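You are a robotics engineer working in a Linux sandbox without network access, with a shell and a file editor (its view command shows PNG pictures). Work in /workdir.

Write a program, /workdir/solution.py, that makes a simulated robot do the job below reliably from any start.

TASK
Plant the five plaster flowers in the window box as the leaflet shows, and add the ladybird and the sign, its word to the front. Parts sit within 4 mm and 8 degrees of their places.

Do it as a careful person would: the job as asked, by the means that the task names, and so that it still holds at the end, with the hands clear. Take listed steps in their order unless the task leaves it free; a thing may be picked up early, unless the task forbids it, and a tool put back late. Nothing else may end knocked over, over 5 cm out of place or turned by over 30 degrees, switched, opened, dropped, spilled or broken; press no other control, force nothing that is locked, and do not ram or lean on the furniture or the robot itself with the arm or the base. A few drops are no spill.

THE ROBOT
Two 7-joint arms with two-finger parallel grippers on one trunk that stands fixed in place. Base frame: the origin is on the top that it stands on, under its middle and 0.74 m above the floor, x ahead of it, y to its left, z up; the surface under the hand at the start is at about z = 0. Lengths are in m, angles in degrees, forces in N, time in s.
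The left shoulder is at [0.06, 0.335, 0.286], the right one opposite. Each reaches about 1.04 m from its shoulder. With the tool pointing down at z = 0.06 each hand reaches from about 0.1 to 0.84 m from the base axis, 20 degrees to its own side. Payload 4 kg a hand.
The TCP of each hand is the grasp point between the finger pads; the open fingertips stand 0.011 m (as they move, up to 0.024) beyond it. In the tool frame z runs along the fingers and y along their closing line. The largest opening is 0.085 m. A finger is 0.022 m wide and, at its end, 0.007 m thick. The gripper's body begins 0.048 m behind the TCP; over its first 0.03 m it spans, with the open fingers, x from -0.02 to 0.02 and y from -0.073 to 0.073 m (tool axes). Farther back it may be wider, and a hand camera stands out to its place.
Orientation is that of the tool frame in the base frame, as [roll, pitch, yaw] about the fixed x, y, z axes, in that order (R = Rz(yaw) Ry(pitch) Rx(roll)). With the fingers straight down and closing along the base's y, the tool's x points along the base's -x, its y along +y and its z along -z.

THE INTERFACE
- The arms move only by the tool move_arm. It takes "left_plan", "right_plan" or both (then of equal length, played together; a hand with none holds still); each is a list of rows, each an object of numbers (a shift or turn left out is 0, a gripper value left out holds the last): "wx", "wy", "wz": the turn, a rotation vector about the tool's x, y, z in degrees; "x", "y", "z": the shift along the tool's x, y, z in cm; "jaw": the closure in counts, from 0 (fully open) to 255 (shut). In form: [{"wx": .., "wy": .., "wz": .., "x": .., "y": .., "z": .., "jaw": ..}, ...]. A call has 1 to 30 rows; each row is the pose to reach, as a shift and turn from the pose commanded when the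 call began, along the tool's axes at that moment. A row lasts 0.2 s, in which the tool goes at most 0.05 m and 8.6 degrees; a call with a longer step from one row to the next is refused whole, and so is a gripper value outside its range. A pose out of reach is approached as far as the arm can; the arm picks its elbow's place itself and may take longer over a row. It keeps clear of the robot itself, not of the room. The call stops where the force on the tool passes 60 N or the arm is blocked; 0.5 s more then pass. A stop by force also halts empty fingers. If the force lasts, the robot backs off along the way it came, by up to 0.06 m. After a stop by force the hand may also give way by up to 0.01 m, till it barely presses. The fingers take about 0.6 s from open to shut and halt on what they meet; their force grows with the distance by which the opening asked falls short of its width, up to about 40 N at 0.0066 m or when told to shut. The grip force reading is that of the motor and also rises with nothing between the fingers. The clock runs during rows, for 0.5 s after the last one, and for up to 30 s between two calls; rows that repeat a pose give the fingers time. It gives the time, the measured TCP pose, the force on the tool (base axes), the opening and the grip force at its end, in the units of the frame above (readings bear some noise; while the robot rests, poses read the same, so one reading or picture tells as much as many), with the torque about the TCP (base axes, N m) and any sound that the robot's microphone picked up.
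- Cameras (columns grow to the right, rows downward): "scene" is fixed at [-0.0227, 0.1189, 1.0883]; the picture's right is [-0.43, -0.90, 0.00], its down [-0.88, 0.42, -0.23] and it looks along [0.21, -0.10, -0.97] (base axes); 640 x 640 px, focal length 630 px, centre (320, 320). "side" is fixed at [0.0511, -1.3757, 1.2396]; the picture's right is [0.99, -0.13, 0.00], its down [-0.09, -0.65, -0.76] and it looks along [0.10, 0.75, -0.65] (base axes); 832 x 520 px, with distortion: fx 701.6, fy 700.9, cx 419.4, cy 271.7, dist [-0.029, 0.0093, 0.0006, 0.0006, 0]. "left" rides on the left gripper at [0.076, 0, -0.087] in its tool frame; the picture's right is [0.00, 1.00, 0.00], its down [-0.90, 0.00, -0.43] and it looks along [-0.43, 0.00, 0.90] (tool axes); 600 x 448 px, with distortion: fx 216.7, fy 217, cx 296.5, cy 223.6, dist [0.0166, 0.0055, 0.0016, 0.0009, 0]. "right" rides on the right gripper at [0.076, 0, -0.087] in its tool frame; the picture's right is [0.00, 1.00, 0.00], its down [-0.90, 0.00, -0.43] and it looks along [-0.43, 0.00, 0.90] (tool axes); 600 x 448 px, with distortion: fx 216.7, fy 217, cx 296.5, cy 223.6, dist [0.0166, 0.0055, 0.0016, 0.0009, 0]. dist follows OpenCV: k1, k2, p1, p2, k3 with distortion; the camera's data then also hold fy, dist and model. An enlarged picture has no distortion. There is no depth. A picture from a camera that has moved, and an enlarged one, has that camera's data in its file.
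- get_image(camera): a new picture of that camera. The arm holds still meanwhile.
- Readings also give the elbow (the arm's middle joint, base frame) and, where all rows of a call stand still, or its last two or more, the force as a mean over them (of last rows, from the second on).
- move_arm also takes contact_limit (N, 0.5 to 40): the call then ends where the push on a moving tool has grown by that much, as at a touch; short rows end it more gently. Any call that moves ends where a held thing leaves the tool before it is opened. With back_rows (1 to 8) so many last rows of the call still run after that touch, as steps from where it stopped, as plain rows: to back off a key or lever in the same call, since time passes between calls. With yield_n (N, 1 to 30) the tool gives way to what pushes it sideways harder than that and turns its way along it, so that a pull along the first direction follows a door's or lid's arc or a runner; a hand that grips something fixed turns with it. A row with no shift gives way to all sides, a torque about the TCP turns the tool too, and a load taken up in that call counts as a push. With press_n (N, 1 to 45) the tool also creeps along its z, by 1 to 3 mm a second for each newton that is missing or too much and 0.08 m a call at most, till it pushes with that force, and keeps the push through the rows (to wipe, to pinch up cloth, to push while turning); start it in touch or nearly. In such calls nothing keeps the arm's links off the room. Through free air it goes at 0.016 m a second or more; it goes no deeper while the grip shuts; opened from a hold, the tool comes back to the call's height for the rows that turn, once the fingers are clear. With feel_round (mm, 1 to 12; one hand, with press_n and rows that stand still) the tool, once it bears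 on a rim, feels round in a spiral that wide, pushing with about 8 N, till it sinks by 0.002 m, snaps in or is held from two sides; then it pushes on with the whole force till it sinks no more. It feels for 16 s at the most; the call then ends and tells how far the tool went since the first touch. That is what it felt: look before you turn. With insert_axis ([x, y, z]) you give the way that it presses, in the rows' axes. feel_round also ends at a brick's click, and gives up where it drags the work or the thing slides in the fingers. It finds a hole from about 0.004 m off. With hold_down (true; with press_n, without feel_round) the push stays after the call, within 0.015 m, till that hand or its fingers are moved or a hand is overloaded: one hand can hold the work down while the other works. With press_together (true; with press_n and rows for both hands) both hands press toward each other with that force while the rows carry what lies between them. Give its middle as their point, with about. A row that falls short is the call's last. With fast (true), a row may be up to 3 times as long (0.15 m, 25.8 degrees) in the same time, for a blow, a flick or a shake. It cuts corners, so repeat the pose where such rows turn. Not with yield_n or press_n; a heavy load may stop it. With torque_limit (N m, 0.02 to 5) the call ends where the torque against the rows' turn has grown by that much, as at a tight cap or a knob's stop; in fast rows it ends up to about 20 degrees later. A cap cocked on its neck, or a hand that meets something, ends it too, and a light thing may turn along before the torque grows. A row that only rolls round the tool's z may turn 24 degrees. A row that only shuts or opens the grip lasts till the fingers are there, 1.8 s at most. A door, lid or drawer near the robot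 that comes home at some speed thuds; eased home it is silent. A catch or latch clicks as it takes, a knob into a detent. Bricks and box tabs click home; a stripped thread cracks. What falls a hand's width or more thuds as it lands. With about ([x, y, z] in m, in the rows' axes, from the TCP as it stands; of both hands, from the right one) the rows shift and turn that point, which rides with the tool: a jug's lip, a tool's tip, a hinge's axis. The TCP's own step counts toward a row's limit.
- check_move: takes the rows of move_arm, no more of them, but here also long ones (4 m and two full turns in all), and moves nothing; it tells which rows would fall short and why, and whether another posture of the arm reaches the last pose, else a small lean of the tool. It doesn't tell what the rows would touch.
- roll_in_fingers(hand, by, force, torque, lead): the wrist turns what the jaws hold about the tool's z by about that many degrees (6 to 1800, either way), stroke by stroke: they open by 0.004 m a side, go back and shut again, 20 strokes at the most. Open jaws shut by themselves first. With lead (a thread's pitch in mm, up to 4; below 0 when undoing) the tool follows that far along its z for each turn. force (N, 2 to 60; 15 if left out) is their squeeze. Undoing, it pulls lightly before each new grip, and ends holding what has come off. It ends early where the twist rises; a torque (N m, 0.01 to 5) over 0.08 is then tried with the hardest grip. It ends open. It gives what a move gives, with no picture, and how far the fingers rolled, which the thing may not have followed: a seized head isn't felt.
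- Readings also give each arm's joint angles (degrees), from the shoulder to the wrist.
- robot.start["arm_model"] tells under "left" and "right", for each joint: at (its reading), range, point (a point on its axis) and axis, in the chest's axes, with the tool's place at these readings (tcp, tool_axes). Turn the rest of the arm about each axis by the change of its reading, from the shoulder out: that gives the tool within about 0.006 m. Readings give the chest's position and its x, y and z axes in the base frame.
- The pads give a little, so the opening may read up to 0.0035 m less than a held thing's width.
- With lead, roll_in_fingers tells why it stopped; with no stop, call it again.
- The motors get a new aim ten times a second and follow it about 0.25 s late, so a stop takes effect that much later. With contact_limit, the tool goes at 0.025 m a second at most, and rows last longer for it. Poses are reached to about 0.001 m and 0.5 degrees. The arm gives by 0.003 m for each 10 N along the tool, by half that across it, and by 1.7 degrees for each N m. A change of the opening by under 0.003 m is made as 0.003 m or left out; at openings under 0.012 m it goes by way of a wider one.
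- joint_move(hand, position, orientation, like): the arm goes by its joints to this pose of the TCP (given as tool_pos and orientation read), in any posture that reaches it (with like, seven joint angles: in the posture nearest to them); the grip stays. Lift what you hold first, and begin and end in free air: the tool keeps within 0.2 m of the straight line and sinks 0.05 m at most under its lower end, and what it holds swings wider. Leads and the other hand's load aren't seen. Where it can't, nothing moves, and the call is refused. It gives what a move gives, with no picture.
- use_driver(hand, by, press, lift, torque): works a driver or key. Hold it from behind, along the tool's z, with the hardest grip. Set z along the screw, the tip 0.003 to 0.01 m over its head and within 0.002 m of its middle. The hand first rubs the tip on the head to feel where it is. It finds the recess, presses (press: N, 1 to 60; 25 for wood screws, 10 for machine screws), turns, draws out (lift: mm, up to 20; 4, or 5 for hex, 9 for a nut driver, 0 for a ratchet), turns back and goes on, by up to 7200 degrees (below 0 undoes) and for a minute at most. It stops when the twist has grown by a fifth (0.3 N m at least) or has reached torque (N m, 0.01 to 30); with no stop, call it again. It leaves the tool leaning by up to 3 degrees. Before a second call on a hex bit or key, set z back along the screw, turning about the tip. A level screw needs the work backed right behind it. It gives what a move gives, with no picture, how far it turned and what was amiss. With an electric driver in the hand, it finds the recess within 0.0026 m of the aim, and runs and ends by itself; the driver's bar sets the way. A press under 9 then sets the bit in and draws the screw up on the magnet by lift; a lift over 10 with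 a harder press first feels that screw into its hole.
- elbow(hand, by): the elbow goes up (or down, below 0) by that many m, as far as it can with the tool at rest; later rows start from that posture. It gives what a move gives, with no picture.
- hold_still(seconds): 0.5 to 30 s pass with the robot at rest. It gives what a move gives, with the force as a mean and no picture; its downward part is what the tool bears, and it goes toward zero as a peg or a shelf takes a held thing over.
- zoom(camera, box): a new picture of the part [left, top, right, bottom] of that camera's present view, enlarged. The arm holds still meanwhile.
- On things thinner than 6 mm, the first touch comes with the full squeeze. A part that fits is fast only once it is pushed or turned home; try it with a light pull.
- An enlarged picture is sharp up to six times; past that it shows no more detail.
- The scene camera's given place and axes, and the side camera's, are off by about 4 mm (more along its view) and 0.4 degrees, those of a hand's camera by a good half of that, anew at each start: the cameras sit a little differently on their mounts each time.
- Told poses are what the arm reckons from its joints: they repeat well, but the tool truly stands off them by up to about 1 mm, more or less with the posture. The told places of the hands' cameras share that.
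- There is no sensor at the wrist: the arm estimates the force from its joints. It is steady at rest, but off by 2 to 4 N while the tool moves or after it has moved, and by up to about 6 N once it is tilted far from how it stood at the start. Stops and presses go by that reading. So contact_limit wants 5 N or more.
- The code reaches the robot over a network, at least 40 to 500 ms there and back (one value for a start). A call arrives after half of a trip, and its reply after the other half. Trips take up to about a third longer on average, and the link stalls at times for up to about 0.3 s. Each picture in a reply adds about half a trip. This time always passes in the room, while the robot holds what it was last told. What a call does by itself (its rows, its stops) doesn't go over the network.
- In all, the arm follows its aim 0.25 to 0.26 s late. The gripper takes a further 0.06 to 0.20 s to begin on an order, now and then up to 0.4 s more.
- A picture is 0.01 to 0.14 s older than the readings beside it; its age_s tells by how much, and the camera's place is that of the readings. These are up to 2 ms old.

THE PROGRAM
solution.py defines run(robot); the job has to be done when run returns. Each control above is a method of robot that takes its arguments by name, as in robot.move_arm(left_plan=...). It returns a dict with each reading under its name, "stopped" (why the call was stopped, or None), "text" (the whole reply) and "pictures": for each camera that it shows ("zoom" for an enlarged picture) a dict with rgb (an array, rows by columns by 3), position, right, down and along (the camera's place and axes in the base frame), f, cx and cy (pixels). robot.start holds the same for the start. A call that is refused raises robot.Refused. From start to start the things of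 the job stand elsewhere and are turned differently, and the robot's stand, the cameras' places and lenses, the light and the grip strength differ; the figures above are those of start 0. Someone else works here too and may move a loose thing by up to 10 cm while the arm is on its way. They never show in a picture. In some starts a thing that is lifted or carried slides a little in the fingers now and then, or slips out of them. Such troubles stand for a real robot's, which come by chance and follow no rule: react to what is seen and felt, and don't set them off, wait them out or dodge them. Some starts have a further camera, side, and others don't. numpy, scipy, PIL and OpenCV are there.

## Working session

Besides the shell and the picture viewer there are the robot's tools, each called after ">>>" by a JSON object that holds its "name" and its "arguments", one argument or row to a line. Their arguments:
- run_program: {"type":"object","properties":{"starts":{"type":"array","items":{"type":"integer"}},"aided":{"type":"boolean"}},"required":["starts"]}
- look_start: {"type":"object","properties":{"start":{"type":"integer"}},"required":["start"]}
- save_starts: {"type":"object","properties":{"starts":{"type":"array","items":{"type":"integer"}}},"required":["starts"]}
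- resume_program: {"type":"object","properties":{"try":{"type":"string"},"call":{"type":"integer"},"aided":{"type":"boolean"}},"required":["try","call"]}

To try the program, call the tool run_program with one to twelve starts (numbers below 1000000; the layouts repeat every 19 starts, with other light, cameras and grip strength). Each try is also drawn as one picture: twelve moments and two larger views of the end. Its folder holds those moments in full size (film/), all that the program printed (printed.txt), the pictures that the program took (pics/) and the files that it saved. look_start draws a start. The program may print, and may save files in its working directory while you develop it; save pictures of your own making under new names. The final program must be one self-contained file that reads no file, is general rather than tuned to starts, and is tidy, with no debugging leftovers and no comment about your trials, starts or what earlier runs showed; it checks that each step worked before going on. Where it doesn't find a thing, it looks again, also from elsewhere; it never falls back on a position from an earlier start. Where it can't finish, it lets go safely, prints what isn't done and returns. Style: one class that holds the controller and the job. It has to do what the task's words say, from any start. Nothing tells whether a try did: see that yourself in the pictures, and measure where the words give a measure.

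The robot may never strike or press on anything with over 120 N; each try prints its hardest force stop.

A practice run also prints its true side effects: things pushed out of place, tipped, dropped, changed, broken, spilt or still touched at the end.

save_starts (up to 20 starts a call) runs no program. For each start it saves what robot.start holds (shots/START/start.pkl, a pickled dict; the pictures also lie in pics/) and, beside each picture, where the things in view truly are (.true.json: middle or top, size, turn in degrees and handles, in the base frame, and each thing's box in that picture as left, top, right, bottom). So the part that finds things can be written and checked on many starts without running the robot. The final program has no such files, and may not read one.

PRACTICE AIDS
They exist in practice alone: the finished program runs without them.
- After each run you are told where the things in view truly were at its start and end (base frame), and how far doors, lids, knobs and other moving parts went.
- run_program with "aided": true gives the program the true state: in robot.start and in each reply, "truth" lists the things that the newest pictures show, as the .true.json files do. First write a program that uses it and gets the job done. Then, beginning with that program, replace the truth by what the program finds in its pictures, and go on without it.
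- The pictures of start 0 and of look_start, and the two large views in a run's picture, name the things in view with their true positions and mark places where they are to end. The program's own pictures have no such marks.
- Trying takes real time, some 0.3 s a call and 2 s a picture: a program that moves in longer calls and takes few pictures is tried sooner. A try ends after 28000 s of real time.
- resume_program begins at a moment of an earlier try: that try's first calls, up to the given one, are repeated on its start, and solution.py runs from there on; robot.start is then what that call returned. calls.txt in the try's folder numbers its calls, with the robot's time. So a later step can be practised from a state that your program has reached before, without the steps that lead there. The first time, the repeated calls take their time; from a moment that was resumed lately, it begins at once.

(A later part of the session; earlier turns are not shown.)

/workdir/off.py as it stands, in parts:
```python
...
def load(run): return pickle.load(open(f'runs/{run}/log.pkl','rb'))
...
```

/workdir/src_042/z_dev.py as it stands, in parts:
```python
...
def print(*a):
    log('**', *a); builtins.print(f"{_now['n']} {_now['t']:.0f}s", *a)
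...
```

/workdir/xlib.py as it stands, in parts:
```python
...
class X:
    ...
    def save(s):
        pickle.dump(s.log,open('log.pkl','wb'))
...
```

>>> {"name": "run_program", "arguments": {
  "starts": [1024,1025,1026,1027,1028,1029,1030,1031,1032,1033,1034,1035]
}}

```text
start 1024: the program ran to its end; ended at 809 s after 383 calls; force stops 0; side effects: none; picture: runs/042_start1024/film.png
truly, at the start (base frame, m): plaster planter middle [0.312, 0.053, 0.023], turned 93.0 degrees; short stem middle [0.39, 0.315, 0.052], turned -99.0 degrees; leaf pair middle [0.087, 0.199, 0.007], turned 174.0 degrees; yellow daisy head middle [0.458, 0.048, 0.011], turned 118.0 degrees; medium stem middle [0.478, 0.264, 0.065], turned -99.0 degrees; leaf pair middle [0.199, 0.256, 0.007], turned -169.0 degrees; purple bud head middle [0.245, -0.141, 0.012], turned 15.0 degrees; long stem middle [0.489, 0.334, 0.078], turned -99.0 degrees; leaf pair middle [0.407, -0.269, 0.007], turned 50.0 degrees; red rose head middle [0.266, -0.324, 0.012], turned -117.0 degrees; medium stem middle [0.44, 0.342, 0.065], turned -99.0 degrees; leaf pair middle [0.472, -0.043, 0.007], turned -102.0 degrees; blue star flower head middle [0.189, 0.135, 0.011], turned 85.0 degrees; short stem middle [0.428, 0.273, 0.052], turned -99.0 degrees; leaf pair middle [0.097, 0.036, 0.007], turned 97.0 degrees; pink daisy head middle [0.492, -0.208, 0.011], turned -123.0 degrees
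truly, at the end (base frame, m): plaster planter middle [0.312, 0.053, 0.023], turned 93.0 degrees; short stem middle [0.285, 0.172, 0.06], turned -118.0 degrees; leaf pair middle [0.287, 0.112, 0.075], turned -53.0 degrees; yellow daisy head middle [0.295, -0.067, 0.104], turned 152.0 degrees; medium stem middle [0.293, -0.008, 0.073], turned -57.0 degrees; leaf pair middle [0.292, -0.008, 0.075], turned -53.0 degrees; purple bud head middle [0.294, -0.01, 0.131], turned 93.0 degrees; long stem middle [0.29, 0.052, 0.086], turned -147.0 degrees; leaf pair middle [0.29, 0.052, 0.075], turned 127.0 degrees; red rose head middle [0.288, 0.051, 0.157], turned 93.0 degrees; medium stem middle [0.287, 0.112, 0.073], turned -119.0 degrees; leaf pair middle [0.295, -0.067, 0.075], turned 127.0 degrees; blue star flower head middle [0.287, 0.114, 0.13], turned 20.0 degrees; short stem middle [0.295, -0.068, 0.06], turned -133.0 degrees; leaf pair middle [0.285, 0.172, 0.075], turned 126.0 degrees; pink daisy head middle [0.285, 0.172, 0.104], turned 153.0 degrees
leaf pair: it has to come in otherwise than was thought
leaf pair: it has to come in otherwise than was thought
The window box is planted.

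start 1025: the program ran to its end; ended at 821 s after 377 calls; force stops 0; side effects: none; picture: runs/042_start1025/film.png
truly, at the start (base frame, m): plaster planter middle [0.35, 0.048, 0.023], turned -92.0 degrees; short stem middle [0.318, 0.331, 0.052], turned -66.0 degrees; leaf pair middle [0.121, 0.184, 0.007], turned 170.0 degrees; yellow daisy head middle [0.218, -0.13, 0.011], turned 158.0 degrees; medium stem middle [0.419, 0.337, 0.065], turned -66.0 degrees; leaf pair middle [0.16, -0.069, 0.007], turned -171.0 degrees; purple bud head middle [0.464, -0.135, 0.012], turned 54.0 degrees; long stem middle [0.391, 0.401, 0.078], turned -66.0 degrees; leaf pair middle [0.374, -0.153, 0.007], turned 108.0 degrees; red rose head middle [0.437, -0.297, 0.012], turned -122.0 degrees; medium stem middle [0.345, 0.381, 0.065], turned -66.0 degrees; leaf pair middle [0.374, -0.321, 0.007], turned 86.0 degrees; blue star flower head middle [0.12, -0.23, 0.011], turned 27.0 degrees; short stem middle [0.373, 0.317, 0.052], turned -66.0 degrees; leaf pair middle [0.238, -0.023, 0.007], turned -119.0 degrees; pink daisy head middle [0.227, 0.112, 0.011], turned 63.0 degrees
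truly, at the end (base frame, m): plaster planter middle [0.35, 0.048, 0.023], turned -92.0 degrees; short stem middle [0.367, -0.073, 0.06], turned -145.0 degrees; leaf pair middle [0.37, -0.013, 0.075], turned 122.0 degrees; yellow daisy head middle [0.378, 0.167, 0.104], turned 148.0 degrees; medium stem middle [0.375, 0.107, 0.073], turned -76.0 degrees; leaf pair middle [0.372, 0.047, 0.075], turned -58.0 degrees; purple bud head middle [0.374, 0.109, 0.131], turned -93.0 degrees; long stem middle [0.372, 0.047, 0.086], turned -177.0 degrees; leaf pair middle [0.375, 0.108, 0.075], turned 122.0 degrees; red rose head middle [0.375, 0.047, 0.157], turned -92.0 degrees; medium stem middle [0.37, -0.013, 0.073], turned -85.0 degrees; leaf pair middle [0.378, 0.167, 0.075], turned 122.0 degrees; blue star flower head middle [0.369, -0.012, 0.13], turned 52.0 degrees; short stem middle [0.378, 0.167, 0.06], turned -106.0 degrees; leaf pair middle [0.368, -0.073, 0.075], turned 123.0 degrees; pink daisy head middle [0.367, -0.072, 0.104], turned -33.0 degrees
long stem: it has to come in otherwise than was thought
The window box is planted.

start 1026: the program ran to its end; ended at 685 s after 374 calls; force stops 0; side effects: none; picture: runs/042_start1026/film.png
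truly, at the start (base frame, m): plaster planter middle [0.319, -0.056, 0.023], turned -85.0 degrees; short stem middle [0.373, 0.19, 0.052], turned -87.0 degrees; leaf pair middle [0.351, 0.306, 0.007], turned -163.0 degrees; yellow daisy head middle [0.477, -0.196, 0.011], turned -93.0 degrees; medium stem middle [0.469, 0.16, 0.065], turned -87.0 degrees; leaf pair middle [0.204, 0.143, 0.007], turned 6.0 degrees; purple bud head middle [0.543, -0.322, 0.012], turned 13.0 degrees; long stem middle [0.466, 0.229, 0.078], turned -87.0 degrees; leaf pair middle [0.088, 0.124, 0.007], turned -165.0 degrees; red rose head middle [0.143, -0.409, 0.012], turned -28.0 degrees; medium stem middle [0.416, 0.227, 0.065], turned -87.0 degrees; leaf pair middle [0.433, -0.261, 0.007], turned 177.0 degrees; blue star flower head middle [0.137, -0.161, 0.011], turned 169.0 degrees; short stem middle [0.419, 0.157, 0.052], turned -87.0 degrees; leaf pair middle [0.263, -0.3, 0.007], turned -90.0 degrees; pink daisy head middle [0.442, -0.317, 0.011], turned 15.0 degrees
truly, at the end (base frame, m): plaster planter middle [0.319, -0.056, 0.023], turned -85.0 degrees; short stem middle [0.353, -0.174, 0.06], turned -144.0 degrees; leaf pair middle [0.353, -0.174, 0.075], turned 130.0 degrees; yellow daisy head middle [0.33, 0.065, 0.104], turned -25.0 degrees; medium stem middle [0.335, 0.006, 0.073], turned -100.0 degrees; leaf pair middle [0.335, 0.006, 0.075], turned -49.0 degrees; purple bud head middle [0.334, 0.008, 0.131], turned -85.0 degrees; long stem middle [0.341, -0.054, 0.086], turned -159.0 degrees; leaf pair middle [0.348, -0.114, 0.075], turned 130.0 degrees; red rose head middle [0.343, -0.053, 0.157], turned -84.0 degrees; medium stem middle [0.347, -0.114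, 0.073], turned -100.0 degrees; leaf pair middle [0.33, 0.065, 0.075], turned 130.0 degrees; blue star flower head middle [0.346, -0.116, 0.13], turned 131.0 degrees; short stem middle [0.33, 0.065, 0.06], turned -113.0 degrees; leaf pair middle [0.341, -0.055, 0.075], turned -50.0 degrees; pink daisy head middle [0.353, -0.173, 0.104], turned 35.0 degrees
The window box is planted.

start 1027: the program ran to its end; ended at 703 s after 392 calls; force stops 0; side effects: none; picture: runs/042_start1027/film.png
truly, at the start (base frame, m): plaster planter middle [0.304, -0.02, 0.023], turned -89.0 degrees; short stem middle [0.273, 0.264, 0.052], turned -68.0 degrees; leaf pair middle [0.085, -0.03, 0.007], turned 112.0 degrees; yellow daisy head middle [0.173, -0.073, 0.011], turned -116.0 degrees; medium stem middle [0.374, 0.267, 0.065], turned -68.0 degrees; leaf pair middle [0.011, -0.094, 0.007], turned 46.0 degrees; purple bud head middle [0.192, -0.219, 0.012], turned -124.0 degrees; long stem middle [0.349, 0.332, 0.078], turned -68.0 degrees; leaf pair middle [0.422, 0.102, 0.007], turned 150.0 degrees; red rose head middle [0.171, -0.409, 0.012], turned 110.0 degrees; medium stem middle [0.302, 0.313, 0.065], turned -68.0 degrees; leaf pair middle [0.41, -0.16, 0.007], turned 91.0 degrees; blue star flower head middle [0.237, -0.312, 0.011], turned -164.0 degrees; short stem middle [0.328, 0.248, 0.052], turned -68.0 degrees; leaf pair middle [0.078, 0.118, 0.007], turned -27.0 degrees; pink daisy head middle [0.282, -0.234, 0.011], turned -168.0 degrees
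truly, at the end (base frame, m): plaster planter middle [0.304, -0.02, 0.023], turned -89.0 degrees; short stem middle [0.329, -0.139, 0.06], turned -150.0 degrees; leaf pair middle [0.328, -0.139, 0.075], turned 126.0 degrees; yellow daisy head middle [0.323, 0.101, 0.104], turned -29.0 degrees; medium stem middle [0.325, 0.041, 0.073], turned -74.0 degrees; leaf pair middle [0.324, 0.101, 0.075], turned 123.0 degrees; purple bud head middle [0.324, 0.042, 0.131], turned -89.0 degrees; long stem middle [0.326, -0.019, 0.086], turned -73.0 degrees; leaf pair middle [0.325, -0.02, 0.075], turned 126.0 degrees; red rose head middle [0.328, -0.018, 0.157], turned -89.0 degrees; medium stem middle [0.328, -0.079, 0.073], turned -117.0 degrees; leaf pair middle [0.327, -0.079, 0.075], turned 126.0 degrees; blue star flower head middle [0.328, -0.081, 0.13], turned -161.0 degrees; short stem middle [0.323, 0.101, 0.06], turned -103.0 degrees; leaf pair middle [0.325, 0.041, 0.075], turned -54.0 degrees; pink daisy head middle [0.328, -0.14, 0.104], turned -149.0 degrees
leaf pair: the fingers did not get hold of it
leaf pair: it is not where it was
The window box is planted.

start 1028: the program ran to its end; ended at 684 s after 373 calls; force stops 0; side effects: none; picture: runs/042_start1028/film.png
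truly, at the start (base frame, m): plaster planter middle [0.345, 0.093, 0.023], turned -89.0 degrees; short stem middle [0.321, 0.364, 0.052], turned -91.0 degrees; leaf pair middle [0.458, 0.187, 0.007], turned -132.0 degrees; yellow daisy head middle [0.366, -0.14, 0.011], turned -135.0 degrees; medium stem middle [0.416, 0.327, 0.065], turned -91.0 degrees; leaf pair middle [0.199, 0.172, 0.007], turned -88.0 degrees; purple bud head middle [0.574, -0.25, 0.012], turned -142.0 degrees; long stem middle [0.417, 0.397, 0.078], turned -91.0 degrees; leaf pair middle [0.075, 0.208, 0.007], turned -60.0 degrees; red rose head middle [0.094, -0.036, 0.012], turned 79.0 degrees; medium stem middle [0.367, 0.398, 0.065], turned -91.0 degrees; leaf pair middle [0.463, -0.087, 0.007], turned -99.0 degrees; blue star flower head middle [0.459, -0.193, 0.011], turned -142.0 degrees; short stem middle [0.366, 0.328, 0.052], turned -91.0 degrees; leaf pair middle [0.217, -0.036, 0.007], turned -63.0 degrees; pink daisy head middle [0.248, 0.157, 0.011], turned -81.0 degrees
truly, at the end (base frame, m): plaster planter middle [0.345, 0.093, 0.023], turned -89.0 degrees; short stem middle [0.369, -0.027, 0.06], turned -178.0 degrees; leaf pair middle [0.366, 0.152, 0.075], turned 126.0 degrees; yellow daisy head middle [0.365, 0.213, 0.104], turned -89.0 degrees; medium stem middle [0.366, 0.153, 0.073], turned -149.0 degrees; leaf pair middle [0.369, -0.027, 0.075], turned -55.0 degrees; purple bud head middle [0.365, 0.154, 0.131], turned -90.0 degrees; long stem middle [0.367, 0.093, 0.086], turned -105.0 degrees; leaf pair middle [0.365, 0.213, 0.075], turned -54.0 degrees; red rose head middle [0.369, 0.094, 0.157], turned -89.0 degrees; medium stem middle [0.368, 0.033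, 0.073], turned -164.0 degrees; leaf pair middle [0.368, 0.033, 0.075], turned -55.0 degrees; blue star flower head middle [0.368, 0.031, 0.13], turned -162.0 degrees; short stem middle [0.366, 0.213, 0.06], turned -90.0 degrees; leaf pair middle [0.366, 0.093, 0.075], turned -54.0 degrees; pink daisy head middle [0.369, -0.026, 0.104], turned -149.0 degrees
The window box is planted.

start 1029: the program ran to its end; ended at 899 s after 394 calls; force stops 0; side effects: none; picture: runs/042_start1029/film.png
truly, at the start (base frame, m): plaster planter middle [0.356, -0.084, 0.023], turned -91.0 degrees; short stem middle [0.22, 0.225, 0.052], turned -112.0 degrees; leaf pair middle [0.465, -0.18, 0.007], turned 45.0 degrees; yellow daisy head middle [0.241, -0.237, 0.011], turned 173.0 degrees; medium stem middle [0.296, 0.158, 0.065], turned -112.0 degrees; leaf pair middle [0.474, -0.081, 0.007], turned -98.0 degrees; purple bud head middle [0.512, -0.363, 0.012], turned -32.0 degrees; long stem middle [0.322, 0.223, 0.078], turned -112.0 degrees; leaf pair middle [0.162, -0.095, 0.007], turned -88.0 degrees; red rose head middle [0.153, -0.276, 0.012], turned 155.0 degrees; medium stem middle [0.275, 0.241, 0.065], turned -112.0 degrees; leaf pair middle [0.229, 0.024, 0.007], turned 168.0 degrees; blue star flower head middle [0.243, -0.307, 0.011], turned 105.0 degrees; short stem middle [0.249, 0.176, 0.052], turned -112.0 degrees; leaf pair middle [0.38, -0.452, 0.007], turned -165.0 degrees; pink daisy head middle [0.146, -0.169, 0.011], turned 123.0 degrees
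truly, at the end (base frame, m): plaster planter middle [0.356, -0.084, 0.023], turned -91.0 degrees; short stem middle [0.376, -0.204, 0.06], turned -35.0 degrees; leaf pair middle [0.379, 0.036, 0.075], turned 124.0 degrees; yellow daisy head middle [0.38, 0.036, 0.104], turned -151.0 degrees; medium stem middle [0.379, -0.024, 0.073], turned -107.0 degrees; leaf pair middle [0.376, -0.204, 0.075], turned 124.0 degrees; purple bud head middle [0.377, -0.022, 0.131], turned -91.0 degrees; long stem middle [0.378, -0.084, 0.086], turned -163.0 degrees; leaf pair middle [0.379, -0.024, 0.075], turned -56.0 degrees; red rose head middle [0.381, -0.084, 0.157], turned -90.0 degrees; medium stem middle [0.377, -0.144, 0.073], turned -166.0 degrees; leaf pair middle [0.378, -0.085, 0.075], turned 125.0 degrees; blue star flower head middle [0.375, -0.145, 0.13], turned 125.0 degrees; leaf pair middle [0.377, -0.145, 0.075], turned -56.0 degrees; pink daisy head middle [0.377, -0.204, 0.104], turned 149.0 degrees; little sign middle [0.32, -0.024, 0.051], turned -91.0 degrees
leaf pair: it has to come in otherwise than was thought
red rose: it is not where it was
The window box is planted.

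start 1030: the program ran to its end; ended at 755 s after 392 calls; force stops 0; side effects: none; picture: runs/042_start1030/film.png
truly, at the start (base frame, m): plaster planter middle [0.375, 0.032, 0.023], turned -95.0 degrees; short stem middle [0.353, 0.336, 0.052], turned -76.0 degrees; leaf pair middle [0.071, 0.203, 0.007], turned 119.0 degrees; yellow daisy head middle [0.23, -0.214, 0.011], turned -69.0 degrees; medium stem middle [0.454, 0.326, 0.065], turned -76.0 degrees; leaf pair middle [0.478, 0.134, 0.007], turned 104.0 degrees; purple bud head middle [0.449, -0.351, 0.012], turned 143.0 degrees; long stem middle [0.436, 0.394, 0.078], turned -76.0 degrees; leaf pair middle [0.215, 0.298, 0.007], turned -174.0 degrees; red rose head middle [0.402, -0.17, 0.012], turned 124.0 degrees; medium stem middle [0.388, 0.382, 0.065], turned -76.0 degrees; leaf pair middle [0.178, -0.315, 0.007], turned 146.0 degrees; blue star flower head middle [0.52, -0.24, 0.011], turned -76.0 degrees; short stem middle [0.405, 0.314, 0.052], turned -76.0 degrees; leaf pair middle [0.439, -0.258, 0.007], turned -43.0 degrees; pink daisy head middle [0.148, 0.009, 0.011], turned -54.0 degrees
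truly, at the end (base frame, m): plaster planter middle [0.376, 0.032, 0.023], turned -95.0 degrees; short stem middle [0.388, -0.089, 0.06], turned -96.0 degrees; leaf pair middle [0.402, 0.091, 0.075], turned -60.0 degrees; yellow daisy head middle [0.407, 0.149, 0.104], turned -35.0 degrees; medium stem middle [0.403, 0.09, 0.073], turned -139.0 degrees; leaf pair middle [0.388, -0.089, 0.075], turned 120.0 degrees; purple bud head middle [0.402, 0.092, 0.131], turned -95.0 degrees; long stem middle [0.397, 0.03, 0.086], turned -79.0 degrees; leaf pair middle [0.407, 0.149, 0.075], turned -60.0 degrees; red rose head middle [0.399, 0.031, 0.157], turned -95.0 degrees; medium stem middle [0.393, -0.029, 0.073], turned -142.0 degrees; leaf pair middle [0.392, -0.03, 0.075], turned 120.0 degrees; blue star flower head middle [0.395, -0.029, 0.13], turned -95.0 degrees; short stem middle [0.407, 0.15, 0.06], turned -112.0 degrees; leaf pair middle [0.397, 0.03, 0.075], turned -59.0 degrees; pink daisy head middle [0.388, -0.089, 0.104], turned 25.0 degrees
purple bud: the fingers did not get hold of it
purple bud: it is not where it was
The window box is planted.

start 1031: the program ran to its end; ended at 924 s after 414 calls; force stops 0; side effects: none; picture: runs/042_start1031/film.png
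truly, at the start (base frame, m): plaster planter middle [0.242, 0.005, 0.023], turned -88.0 degrees; short stem middle [0.234, 0.281, 0.052], turned -79.0 degrees; leaf pair middle [-0.026, 0.167, 0.007], turned -93.0 degrees; yellow daisy head middle [0.141, -0.204, 0.011], turned 104.0 degrees; medium stem middle [0.334, 0.265, 0.065], turned -79.0 degrees; leaf pair middle [0.383, 0.121, 0.007], turned 8.0 degrees; purple bud head middle [0.371, -0.007, 0.012], turned -142.0 degrees; long stem middle [0.32, 0.334, 0.078], turned -79.0 degrees; leaf pair middle [0.044, -0.219, 0.007], turned -172.0 degrees; red rose head middle [0.32, -0.413, 0.012], turned 133.0 degrees; medium stem middle [0.271, 0.324, 0.065], turned -79.0 degrees; leaf pair middle [0.376, -0.286, 0.007], turned -42.0 degrees; blue star flower head middle [0.04, -0.126, 0.011], turned -133.0 degrees; short stem middle [0.285, 0.256, 0.052], turned -79.0 degrees; leaf pair middle [0.383, -0.133, 0.007], turned 139.0 degrees; pink daisy head middle [0.256, -0.331, 0.011], turned -168.0 degrees
truly, at the end (base frame, m): plaster planter middle [0.242, 0.005, 0.023], turned -88.0 degrees; short stem middle [0.269, -0.114, 0.06], turned 2.0 degrees; leaf pair middle [0.259, 0.126, 0.075], turned -53.0 degrees; yellow daisy head middle [0.259, 0.126, 0.104], turned 152.0 degrees; medium stem middle [0.261, 0.066, 0.073], turned -148.0 degrees; leaf pair middle [0.262, 0.066, 0.075], turned -52.0 degrees; purple bud head middle [0.26, 0.067, 0.131], turned -89.0 degrees; long stem middle [0.264, 0.006, 0.086], turned -78.0 degrees; leaf pair middle [0.268, -0.114, 0.075], turned -52.0 degrees; red rose head middle [0.265, 0.007, 0.157], turned -90.0 degrees; medium stem middle [0.267, -0.054, 0.073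], turned -130.0 degrees; leaf pair middle [0.264, 0.006, 0.075], turned -52.0 degrees; blue star flower head middle [0.269, -0.054, 0.13], turned -88.0 degrees; short stem middle [0.259, 0.126, 0.06], turned -104.0 degrees; leaf pair middle [0.267, -0.054, 0.075], turned -53.0 degrees; pink daisy head middle [0.269, -0.114, 0.104], turned 152.0 degrees
sign: it lies otherwise than was thought
long stem: it lies otherwise than was thought
long stem: it did not go in
long stem: it did not go in
long stem: it did not go in
medium stem: it lies otherwise than was thought
medium stem: it lies otherwise than was thought
short stem: it lies otherwise than was thought
short stem: it lies otherwise than was thought
The window box is planted.

start 1032: the program ran to its end; ended at 721 s after 382 calls; force stops 0; side effects: none; picture: runs/042_start1032/film.png
truly, at the start (base frame, m): plaster planter middle [0.365, 0.036, 0.023], turned -91.0 degrees; short stem middle [0.32, 0.322, 0.052], turned -79.0 degrees; leaf pair middle [0.48, 0.028, 0.007], turned 19.0 degrees; yellow daisy head middle [0.155, 0.036, 0.011], turned -17.0 degrees; medium stem middle [0.42, 0.305, 0.065], turned -79.0 degrees; leaf pair middle [0.474, 0.133, 0.007], turned 165.0 degrees; purple bud head middle [0.408, -0.195, 0.012], turned 173.0 degrees; long stem middle [0.407, 0.374, 0.078], turned -79.0 degrees; leaf pair middle [0.234, -0.259, 0.007], turned 31.0 degrees; red rose head middle [0.22, -0.178, 0.012], turned 139.0 degrees; medium stem middle [0.358, 0.365, 0.065], turned -79.0 degrees; leaf pair middle [0.165, -0.077, 0.007], turned -128.0 degrees; blue star flower head middle [0.471, -0.316, 0.011], turned 57.0 degrees; short stem middle [0.371, 0.296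, 0.052], turned -79.0 degrees; leaf pair middle [0.164, 0.153, 0.007], turned -32.0 degrees; pink daisy head middle [0.586, -0.282, 0.011], turned -94.0 degrees
truly, at the end (base frame, m): plaster planter middle [0.365, 0.036, 0.023], turned -91.0 degrees; short stem middle [0.386, -0.084, 0.06], turned -92.0 degrees; leaf pair middle [0.386, -0.084, 0.075], turned -55.0 degrees; yellow daisy head middle [0.389, 0.156, 0.104], turned 30.0 degrees; medium stem middle [0.388, 0.096, 0.073], turned -137.0 degrees; leaf pair middle [0.389, 0.156, 0.075], turned 124.0 degrees; purple bud head middle [0.387, 0.097, 0.131], turned -91.0 degrees; long stem middle [0.388, 0.036, 0.086], turned -162.0 degrees; leaf pair middle [0.388, 0.095, 0.075], turned 124.0 degrees; red rose head middle [0.389, 0.037, 0.157], turned -90.0 degrees; medium stem middle [0.387, -0.024, 0.073], turned -93.0 degrees; leaf pair middle [0.387, 0.036, 0.075], turned -56.0 degrees; blue star flower head middle [0.385, -0.025, 0.13], turned 125.0 degrees; short stem middle [0.389, 0.156, 0.06], turned -121.0 degrees; leaf pair middle [0.386, -0.024, 0.075], turned -56.0 degrees; pink daisy head middle [0.386, -0.084, 0.104], turned -31.0 degrees
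long stem: it did not go in
The window box is planted.

start 1033: the program ran to its end; ended at 836 s after 379 calls; force stops 0; side effects: none; picture: runs/042_start1033/film.png
truly, at the start (base frame, m): plaster planter middle [0.312, 0.049, 0.023], turned 87.0 degrees; short stem middle [0.312, 0.307, 0.052], turned -90.0 degrees; leaf pair middle [0.202, 0.043, 0.007], turned 151.0 degrees; yellow daisy head middle [0.07, -0.206, 0.011], turned -61.0 degrees; medium stem middle [0.407, 0.273, 0.065], turned -90.0 degrees; leaf pair middle [0.122, 0.212, 0.007], turned 15.0 degrees; purple bud head middle [0.484, -0.126, 0.012], turned 57.0 degrees; long stem middle [0.407, 0.343, 0.078], turned -90.0 degrees; leaf pair middle [0.4, -0.235, 0.007], turned 145.0 degrees; red rose head middle [0.204, -0.269, 0.012], turned -99.0 degrees; medium stem middle [0.357, 0.342, 0.065], turned -90.0 degrees; leaf pair middle [0.47, -0.001, 0.007], turned 9.0 degrees; blue star flower head middle [0.477, -0.282, 0.011], turned 135.0 degrees; short stem middle [0.357, 0.272, 0.052], turned -90.0 degrees; leaf pair middle [0.474, -0.225, 0.007], turned 174.0 degrees; pink daisy head middle [0.326, -0.194, 0.011], turned -48.0 degrees
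truly, at the end (base frame, m): plaster planter middle [0.312, 0.049, 0.023], turned 87.0 degrees; short stem middle [0.296, 0.17, 0.06], turned 10.0 degrees; leaf pair middle [0.292, 0.109, 0.075], turned -58.0 degrees; yellow daisy head middle [0.284, -0.07, 0.104], turned 87.0 degrees; medium stem middle [0.287, -0.01, 0.073], turned 178.0 degrees; leaf pair middle [0.285, -0.07, 0.075], turned 122.0 degrees; purple bud head middle [0.288, -0.012, 0.131], turned 88.0 degrees; long stem middle [0.29, 0.05, 0.086], turned -91.0 degrees; leaf pair middle [0.29, 0.05, 0.075], turned 123.0 degrees; red rose head middle [0.288, 0.049, 0.157], turned 87.0 degrees; medium stem middle [0.293, 0.11, 0.073], turned -108.0 degrees; leaf pair middle [0.287, -0.011, 0.075], turned 122.0 degrees; blue star flower head middle [0.292, 0.108, 0.13], turned 159.0 degrees; short stem middle [0.284, -0.07, 0.06], turned -107.0 degrees; leaf pair middle [0.296, 0.169, 0.075], turned -58.0 degrees; pink daisy head middle [0.296, 0.169, 0.104], turned -32.0 degrees
leaf pair: it has to come in otherwise than was thought
The window box is planted.

start 1034: the program ran to its end; ended at 650 s after 364 calls; force stops 0; side effects: none; picture: runs/042_start1034/film.png
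truly, at the start (base frame, m): plaster planter middle [0.315, -0.052, 0.023], turned -91.0 degrees; short stem middle [0.297, 0.209, 0.052], turned -96.0 degrees; leaf pair middle [0.127, 0.064, 0.007], turned 130.0 degrees; yellow daisy head middle [0.263, -0.381, 0.011], turned 14.0 degrees; medium stem middle [0.387, 0.164, 0.065], turned -96.0 degrees; leaf pair middle [0.089, -0.09, 0.007], turned 88.0 degrees; purple bud head middle [0.185, -0.396, 0.012], turned 37.0 degrees; long stem middle [0.395, 0.233, 0.078], turned -96.0 degrees; leaf pair middle [0.44, -0.07, 0.007], turned -135.0 degrees; red rose head middle [0.346, -0.427, 0.012], turned -125.0 degrees; medium stem middle [0.345, 0.239, 0.065], turned -96.0 degrees; leaf pair middle [0.309, -0.277, 0.007], turned -173.0 degrees; blue star flower head middle [0.415, -0.276, 0.011], turned -119.0 degrees; short stem middle [0.338, 0.169, 0.052], turned -96.0 degrees; leaf pair middle [0.207, -0.207, 0.007], turned -49.0 degrees; pink daisy head middle [0.472, -0.362, 0.011], turned 116.0 degrees
truly, at the end (base frame, m): plaster planter middle [0.315, -0.052, 0.023], turned -91.0 degrees; short stem middle [0.334, -0.172, 0.06], turned -168.0 degrees; leaf pair middle [0.127, 0.064, 0.007], turned 130.0 degrees; yellow daisy head middle [0.34, 0.067, 0.104], turned 89.0 degrees; medium stem middle [0.339, 0.007, 0.073], turned -106.0 degrees; leaf pair middle [0.34, 0.067, 0.075], turned 123.0 degrees; purple bud head middle [0.338, 0.009, 0.131], turned -93.0 degrees; long stem middle [0.337, -0.052, 0.086], turned -167.0 degrees; leaf pair middle [0.338, -0.053, 0.075], turned -57.0 degrees; red rose head middle [0.339, -0.051, 0.157], turned -91.0 degrees; medium stem middle [0.508, 0.046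, 0.008], turned -180.0 degrees; leaf pair middle [0.338, 0.007, 0.075], turned 124.0 degrees; blue star flower head middle [0.415, -0.276, 0.011], turned -119.0 degrees; short stem middle [0.34, 0.067, 0.06], turned -92.0 degrees; leaf pair middle [0.334, -0.172, 0.075], turned -56.0 degrees; pink daisy head middle [0.334, -0.173, 0.104], turned 148.0 degrees
medium stem: it has left the fingers
medium stem: it is out of reach
medium stem: it is out of reach
pink daisy: it has to come in otherwise than was thought
medium stem: it is out of reach
medium stem: it is out of reach
Not in place: medium stem, leaf pair, blue star

start 1035: the program ran to its end; ended at 789 s after 375 calls; force stops 0; side effects: none; picture: runs/042_start1035/film.png
truly, at the start (base frame, m): plaster planter middle [0.299, 0.092, 0.023], turned -88.0 degrees; short stem middle [0.306, 0.352, 0.052], turned -77.0 degrees; leaf pair middle [0.168, 0.298, 0.007], turned -103.0 degrees; yellow daisy head middle [0.256, -0.107, 0.011], turned -67.0 degrees; medium stem middle [0.407, 0.339, 0.065], turned -77.0 degrees; leaf pair middle [0.421, 0.144, 0.007], turned -172.0 degrees; purple bud head middle [0.392, -0.275, 0.012], turned -126.0 degrees; long stem middle [0.391, 0.407, 0.078], turned -77.0 degrees; leaf pair middle [0.302, -0.178, 0.007], turned 39.0 degrees; red rose head middle [0.133, 0.007, 0.012], turned -65.0 degrees; medium stem middle [0.342, 0.396, 0.065], turned -77.0 degrees; leaf pair middle [0.147, 0.126, 0.007], turned -121.0 degrees; blue star flower head middle [0.375, -0.192, 0.011], turned 172.0 degrees; short stem middle [0.358, 0.328, 0.052], turned -77.0 degrees; leaf pair middle [0.112, -0.131, 0.007], turned 104.0 degrees; pink daisy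 head middle [0.417, -0.019, 0.011], turned 118.0 degrees
truly, at the end (base frame, m): plaster planter middle [0.299, 0.092, 0.023], turned -88.0 degrees; short stem middle [0.324, -0.028, 0.06], turned -117.0 degrees; leaf pair middle [0.324, -0.028, 0.075], turned 127.0 degrees; yellow daisy head middle [0.318, 0.213, 0.104], turned -29.0 degrees; medium stem middle [0.319, 0.152, 0.073], turned -163.0 degrees; leaf pair middle [0.318, 0.212, 0.075], turned -54.0 degrees; purple bud head middle [0.319, 0.154, 0.131], turned -88.0 degrees; long stem middle [0.321, 0.093, 0.086], turned -179.0 degrees; leaf pair middle [0.32, 0.153, 0.075], turned 127.0 degrees; red rose head middle [0.322, 0.094, 0.157], turned -88.0 degrees; medium stem middle [0.322, 0.032, 0.073], turned -164.0 degrees; leaf pair middle [0.322, 0.033, 0.075], turned 126.0 degrees; blue star flower head middle [0.323, 0.031, 0.13], turned -161.0 degrees; short stem middle [0.318, 0.213, 0.06], turned -149.0 degrees; leaf pair middle [0.32, 0.093, 0.075], turned 129.0 degrees; pink daisy head middle [0.324, -0.028, 0.104], turned 152.0 degrees
The window box is planted.
```

```bash
cd /workdir && md5sum solution.py final_042.py && ls runs/042_start1034 runs/042_start1034/film && cat runs/042_start1034/printed.txt && wc -l runs/042_start1034/calls.txt && cat ck.py | head -60
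```

```text
1e4a8bdb5afbd2684358d6c41fc136f2  solution.py
1e4a8bdb5afbd2684358d6c41fc136f2  final_042.py
runs/042_start1034:
calls.txt
film
film.png
pics
printed.txt
solution.py

runs/042_start1034/film:
00_0s.png
01_28s.png
02_68s.png
03_82s.png
04_110s.png
05_159s.png
06_198s.png
07_272s.png
08_342s.png
09_428s.png
10_587s.png
11_650s.png
medium stem: it has left the fingers
medium stem: it is out of reach
medium stem: it is out of reach
pink daisy: it has to come in otherwise than was thought
medium stem: it is out of reach
medium stem: it is out of reach
Not in place: medium stem, leaf pair, blue star
364 runs/042_start1034/calls.txt
# summary of a run's logs
import re,glob,sys,collections
for f in sorted(glob.glob(f'runs/{sys.argv[1]}_*/log.txt'),key=lambda f:int(re.search(r'start(\d+)',f)[1])):
    L=open(f).read().split('\n'); ev=[re.sub(r' +',' ',l).strip() for l in L if '**' in l or 'Error' in l]
    print(f.split('/')[1],L[-2].strip()); [print('     ',e[:150]) for e in ev if 'is planted' not in e]
```

View /workdir/runs/042_start1034/film.png

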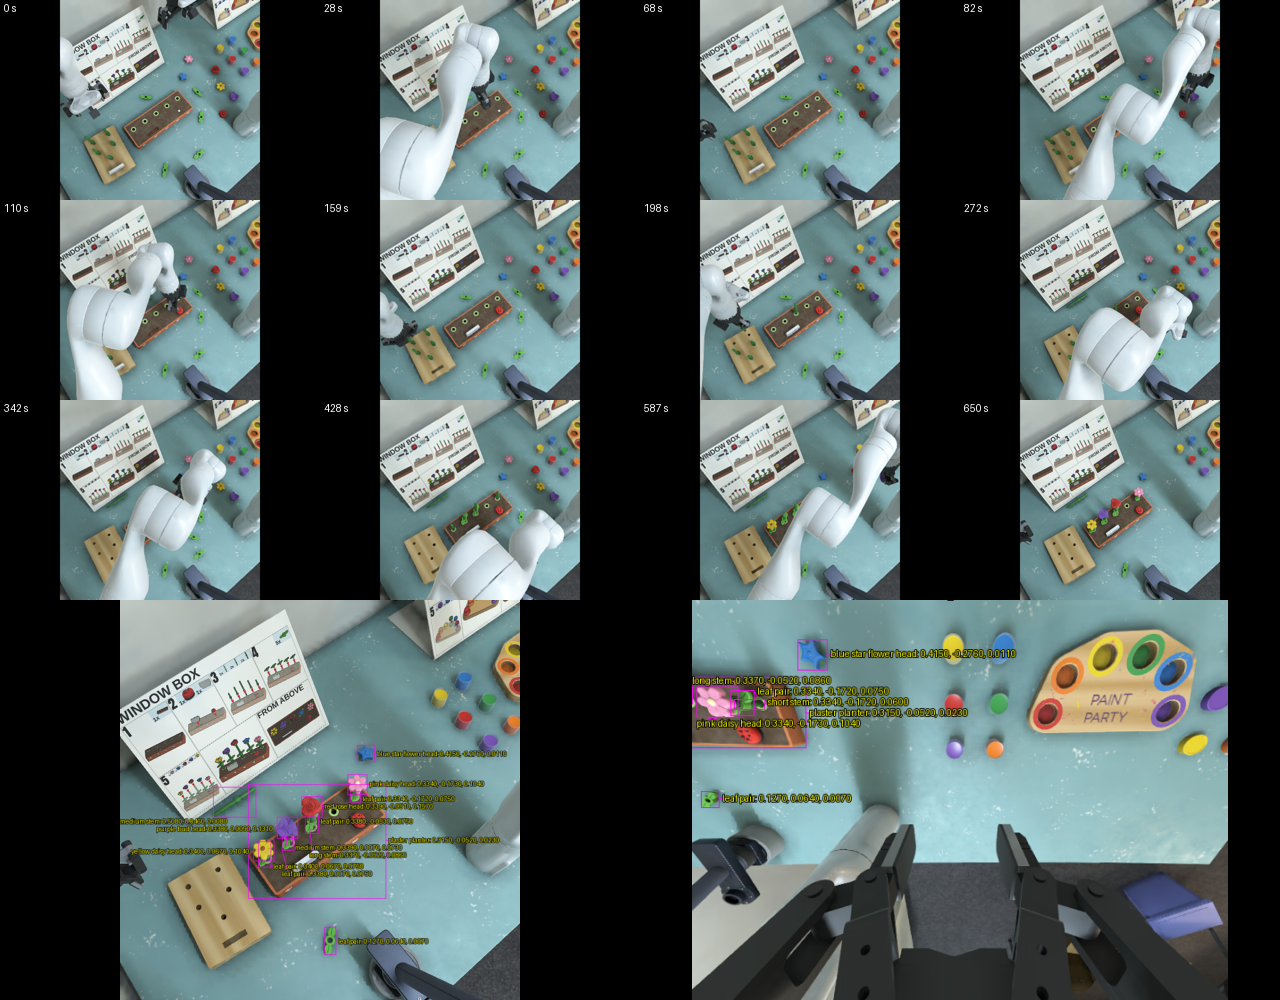

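View /workdir/runs/042_start1031/film.png

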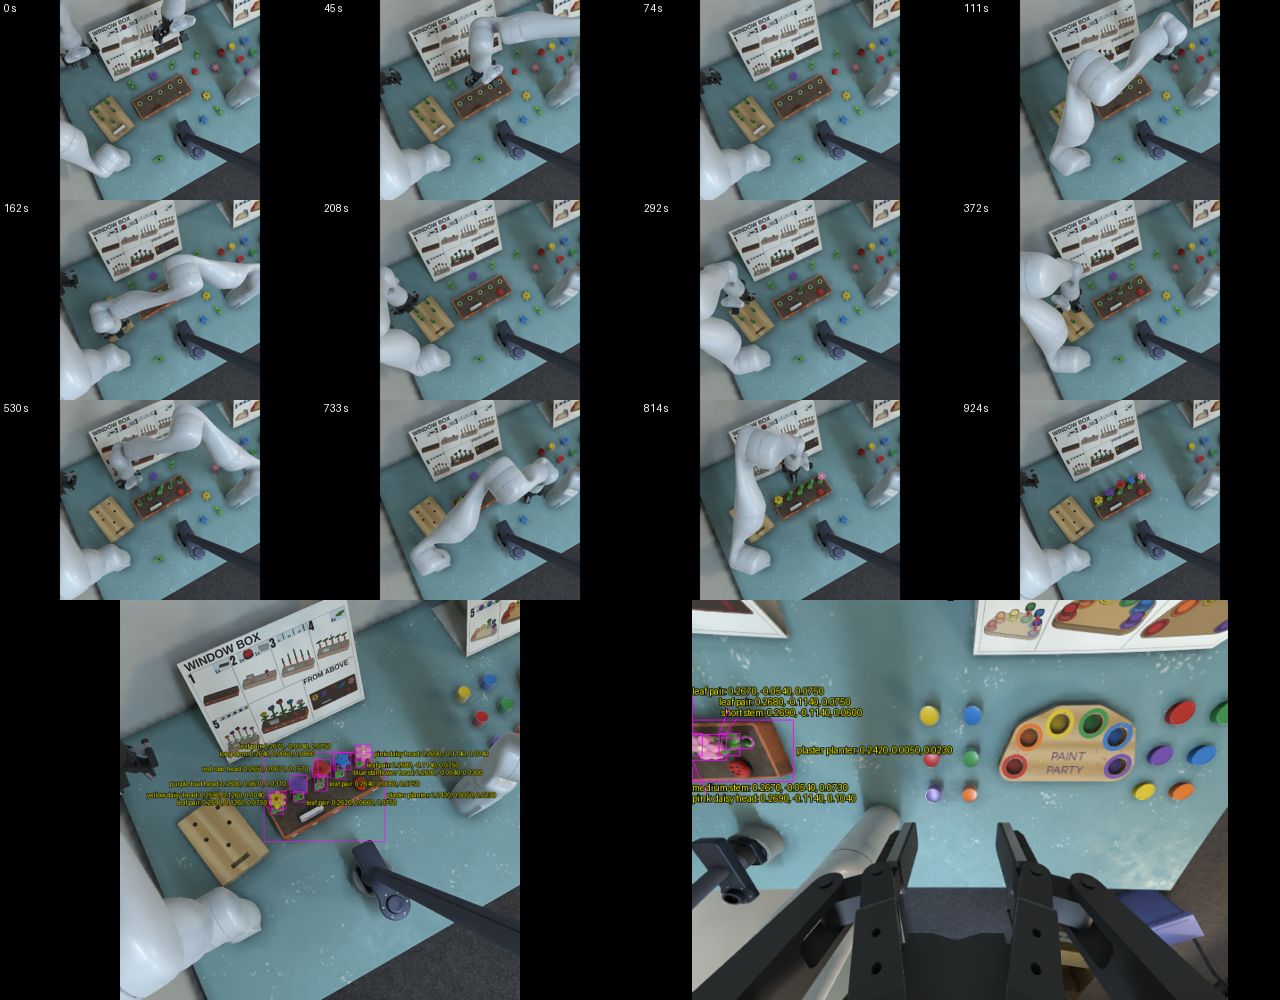

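```bash
cd /workdir && ls runs/042_start1031/pics | tail -8; ls runs/042_start1031/pics | wc -l; ls runs/042_start1031/pics | sed 's/^[0-9]*_//' | sort | uniq -c; ls -t *.py | head -12; grep -n "^SIGN\|^LADY\|'sign'\|'ladybird'" solution.py | head -20; tail -12 runs/042_start1031/calls.txt | cut -c1-160; cat mont.py | head -30
```

```text
446_zoom.json
446_zoom.png
456_zoom.json
456_zoom.png
459_right.json
459_right.png
463_zoom.json
463_zoom.png
208
     15 left.json
     15 left.png
     12 right.json
     12 right.png
      3 scene.json
      3 scene.png
      2 side.json
      2 side.png
     72 zoom.json
     72 zoom.png
final_042.py
solution.py
pa.py
x7.py
k4.py
mc5.py
mc6.py
mc4.py
k3.py
k2.py
final_040.py
x6.py
227:LADYBIRD = make_kind('ladybird', 'red', 1, 10, 6,
231:SIGN = make_kind('sign', 'white', 1, 28, 10,
403 899.0 s move_arm
404 904.0 s joint_move
405 905.2 s move_arm
406 905.5 s zoom
407 909.4 s move_arm
408 913.0 s move_arm
409 913.4 s get_image
410 914.9 s move_arm
411 916.3 s move_arm
412 917.7 s move_arm
413 918.0 s zoom
414 924.3 s joint_move
import pickle,sys,numpy as np,cv2
from PIL import Image
ims=[]
for i in range(19):
    s=pickle.load(open(f'shots/{i}/start.pkl','rb'))
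    im=s['pictures']['scene']['rgb'].copy()
    cv2.putText(im,str(i),(10,40),0,1.3,(255,0,0),3)
    ims.append(im)
    print(i,list(s['pictures']),s['left_tool_pos'],s['right_tool_pos'],s['chest position'],s['pictures']['scene']['position'],s['pictures']['scene']['f'],s['pictures']['right']['f'],s['pictures']['left']['f'], s['pictures']['right']['rgb'].shape)
ims.append(ims[0]*0)
for k in range(0,20,4):
    a=ims[k:k+4]
    Image.fromarray(np.vstack([np.hstack(a[:2]),np.hstack(a[2:])])).save(f'v/m{k//4}.png')
```

```bash
cd /workdir && f=$(ls runs/042_start1031/pics/*.json | tail -1); echo $f; cat $f | head -40; python -c "
from PIL import Image; import glob
print(Image.open(sorted(glob.glob('runs/042_start1031/film/*'))[-1]).size)"; grep -n "def project" -A14 solution.py; grep -n "make_sign\|make_lady\|def seats\|def seat\b" solution.py
```

```text
runs/042_start1031/pics/463_zoom.json
{"position": [0.286, 0.078, 0.338], "right": [0.9649, -0.2624, -0.0067], "down": [-0.2337, -0.8703, 0.4337], "along": [-0.1197, -0.4169, -0.901], "f": 815.3, "cx": 315.1, "cy": 287.5, "age_s": 0.054}(640, 400)
348:def project(view, points):
349-    return pixels(view, carry(inv(view.pose), points))
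350-
351-
352-def sight(view, spots):
353-    """The directions, in the camera's frame, in which these pixels look."""
354-    flat = (np.asarray(spots, float) - view.centre) / view.focal
355-    return np.concatenate([flat, np.ones(flat.shape[:-1] + (1,))], -1)
356-
357-
358-def on_level(view, spots, height):
359-    """The points at a height that show at these pixels."""
360-    ways = sight(view, spots) @ view.pose[:3, :3].T
361-    return view.pose[:3, 3] + ways * (height - view.pose[2, 3]) / ways[..., 2:]
362-
```

```bash
cd /workdir && cat > endv.py <<'EOF'
import glob,json,numpy as np,cv2
from PIL import Image
P={1024:(.312,.053,93),1025:(.35,.048,-92),1026:(.319,-.056,-85),1027:(.304,-.02,-89),1028:(.345,.093,-89),1029:(.356,-.084,-91),1030:(.376,.032,-95),1031:(.242,.005,-88),1032:(.365,.036,-91),1033:(.312,.049,87),1034:(.315,-.052,-91),1035:(.299,.092,-88)}
tiles=[]
for s,(x,y,a) in P.items():
    a=np.radians(a); R=np.array([[np.cos(a),-np.sin(a),0],[np.sin(a),np.cos(a),0],[0,0,1]])
    f=sorted(glob.glob(f'runs/042_start{s}/film/*'))[-1]
    im=np.array(Image.open(f).convert('RGB'))
    js=sorted(glob.glob(f'runs/042_start{s}/pics/*scene.json'))
    c=json.load(open(js[0])); W=Image.open(js[0][:-4]+'png').size
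    k=im.shape[0]/W[1]
    def pr(p):
        d=R@np.array(p)+[x,y,0]-np.array(c['position']); z=d@c['along']
        return np.array([(c['f']*(d@c['right'])/z+c['cx']-W[0]/2)*k+im.shape[1]/2,(c['f']*(d@c['down'])/z+c['cy'])*k])
    src=np.float32([pr([u,v,.05]) for u,v in [(-.18,.11),(.18,.11),(.18,-.08),(-.18,-.08)]])
    t=cv2.warpPerspective(im,cv2.getPerspectiveTransform(src,np.float32([[0,0],[540,0],[540,285],[0,285]])),(540,285),flags=cv2.INTER_CUBIC)
    cv2.putText(t,str(s),(5,25),0,.8,(255,255,0),2); tiles.append(t)
Image.fromarray(np.vstack([np.hstack(tiles[i:i+3]) for i in range(0,12,3)])).save('v/end042.png')
EOF
python endv.py; sed -n 225,262p solution.py; grep -n "SIGN\|LADYBIRD" solution.py
```

```text
                 15.3, 15.2, 15.5, 16.0, 16.5, 16.9, 16.3, 15.7, 15.4, 15.2])
DOTS = [(2.3, -6.2, 5.3), (2.6, -6.8, -3.8), (2.6, 0.5, -8.3), (2.1, 5.6, 6.7), (2.1, 6.0, -1.2)]
LADYBIRD = make_kind('ladybird', 'red', 1, 10, 6,
                     loft('black', SHELL, 0, 7), loft('red', SHELL, 7, 13, (15.3, .955), (18.5, .7)),
                     *[loft('black', circle(*dot), 19.3) for dot in DOTS],
                     foot=[loft('hole', circle(5.7), 0)], belly='black')
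SIGN = make_kind('sign', 'white', 1, 28, 10,
                 loft('white', oblong(63.6, 10),
                      (11, (.843, .9)), (12.5, (.953, 1)), 16, 36, (39.5, (.953, 1)), (41, (.843, .9))),
                 foot=[loft('white', oblong(49.6, 10), (0, (.98, .9)), 0.5, 11)], tinges=['steel'])

ROW = [-120, -60, 0, 60, 120]
PLANTER = solid(loft('clay', oblong(299, 110.6), 0, 40.5), loft('soil', oblong(289, 100.6), 40),
                loft('clay', oblong(53.3, 13.5, -60, -36), 40),
                *[loft('ring', circle(11.15, x, 22), 40) for x in ROW],
                *[loft('hole', circle(6.6, x, 22), 40) for x in ROW])
PEG = solid(loft('white', circle(5), 0, 5, (6, .8)))
RACK = solid(loft('wood', oblong(140, 200), 0, 35))
POST = solid(loft('steel', circle(50), 0, 50), loft('steel', circle(32), 50, 80),
             loft('steel', oblong(180, 70, -20), 80, 100))

# The bays of the rack, in its own frame, and what each is for.
BAYS = [(kind, frame(x * MM, y * MM, z * MM)) for kind, x, y, z in [
    (LONG, -35, 72, 8), (MEDIUM, -35, 22, 8), (MEDIUM, 35, 72, 8), (SHORT, 35, 22, 8), (SHORT, 0, -23.3, 8),
    (SIGN, 0, -73.5, 24)]]


def leaflet():
    """The steps in their order: a part, its place in the planter, how deep it goes in or on, and the steps it needs."""
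    def step(kind, x, y, z, depth, yaw=0, *needs):
        return SimpleNamespace(kind=kind, place=frame(x * MM, y * MM, z * MM, yaw), depth=depth * MM,
                               needs=needs, host=needs[0] if needs else None, part=None, misses=0, hope=0)

    lengths = [88, 114, 140, 114, 88]
    stems = [step(kind, x, 22, 16, 24) for kind, x in zip([SHORT, MEDIUM, LONG, MEDIUM, SHORT], ROW)]
    leaves = [step(LEAF, ROW[k], 22, 68.3, lengths[k] - 52.3, 35, stems[k]) for k in range(5)]
    heads = [step(kind, ROW[k], 22, lengths[k] + 5, 11, 0, stems[k], leaves[k])
             for k, kind in enumerate([YELLOW, BUD, ROSE, STAR, PINK])]
189:    return [0] if kind.fold == ROUND else [-6, 0, 6] if kind is SIGN else np.arange(0, 360 / kind.fold, 10)
227:LADYBIRD = make_kind('ladybird', 'red', 1, 10, 6,
231:SIGN = make_kind('sign', 'white', 1, 28, 10,
249:    (SIGN, 0, -73.5, 24)]]
263:    return [step(LADYBIRD, 87.8, -29.6, 40, 6, -4.4), step(SIGN, -60, -36, 29, 11),
549:                                 range(0, 360, 10) if lying(rest) or kind is SIGN else turns(kind), 0.02))
813:        lengthwise = abs(level[1, 1]) > 0.2 if kind is SIGN else kind.fold == ROUND and abs(level[2, 1]) > 0.2
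888:        loose = [(kind, None) for kind in [LADYBIRD, YELLOW, BUD, ROSE, STAR, PINK] + 5 * [LEAF]]
1338:            if cover > (0.5 if kind is SIGN else 0.72) and share > 0.65 and in_sight(view, kind.shape, pose) > 0.8:
1417:        if share < (0.4 if kind is SIGN else 0.55):
1419:        if kind is SIGN and faces_away(view, pose):
1463:        if step.kind is LADYBIRD:
```

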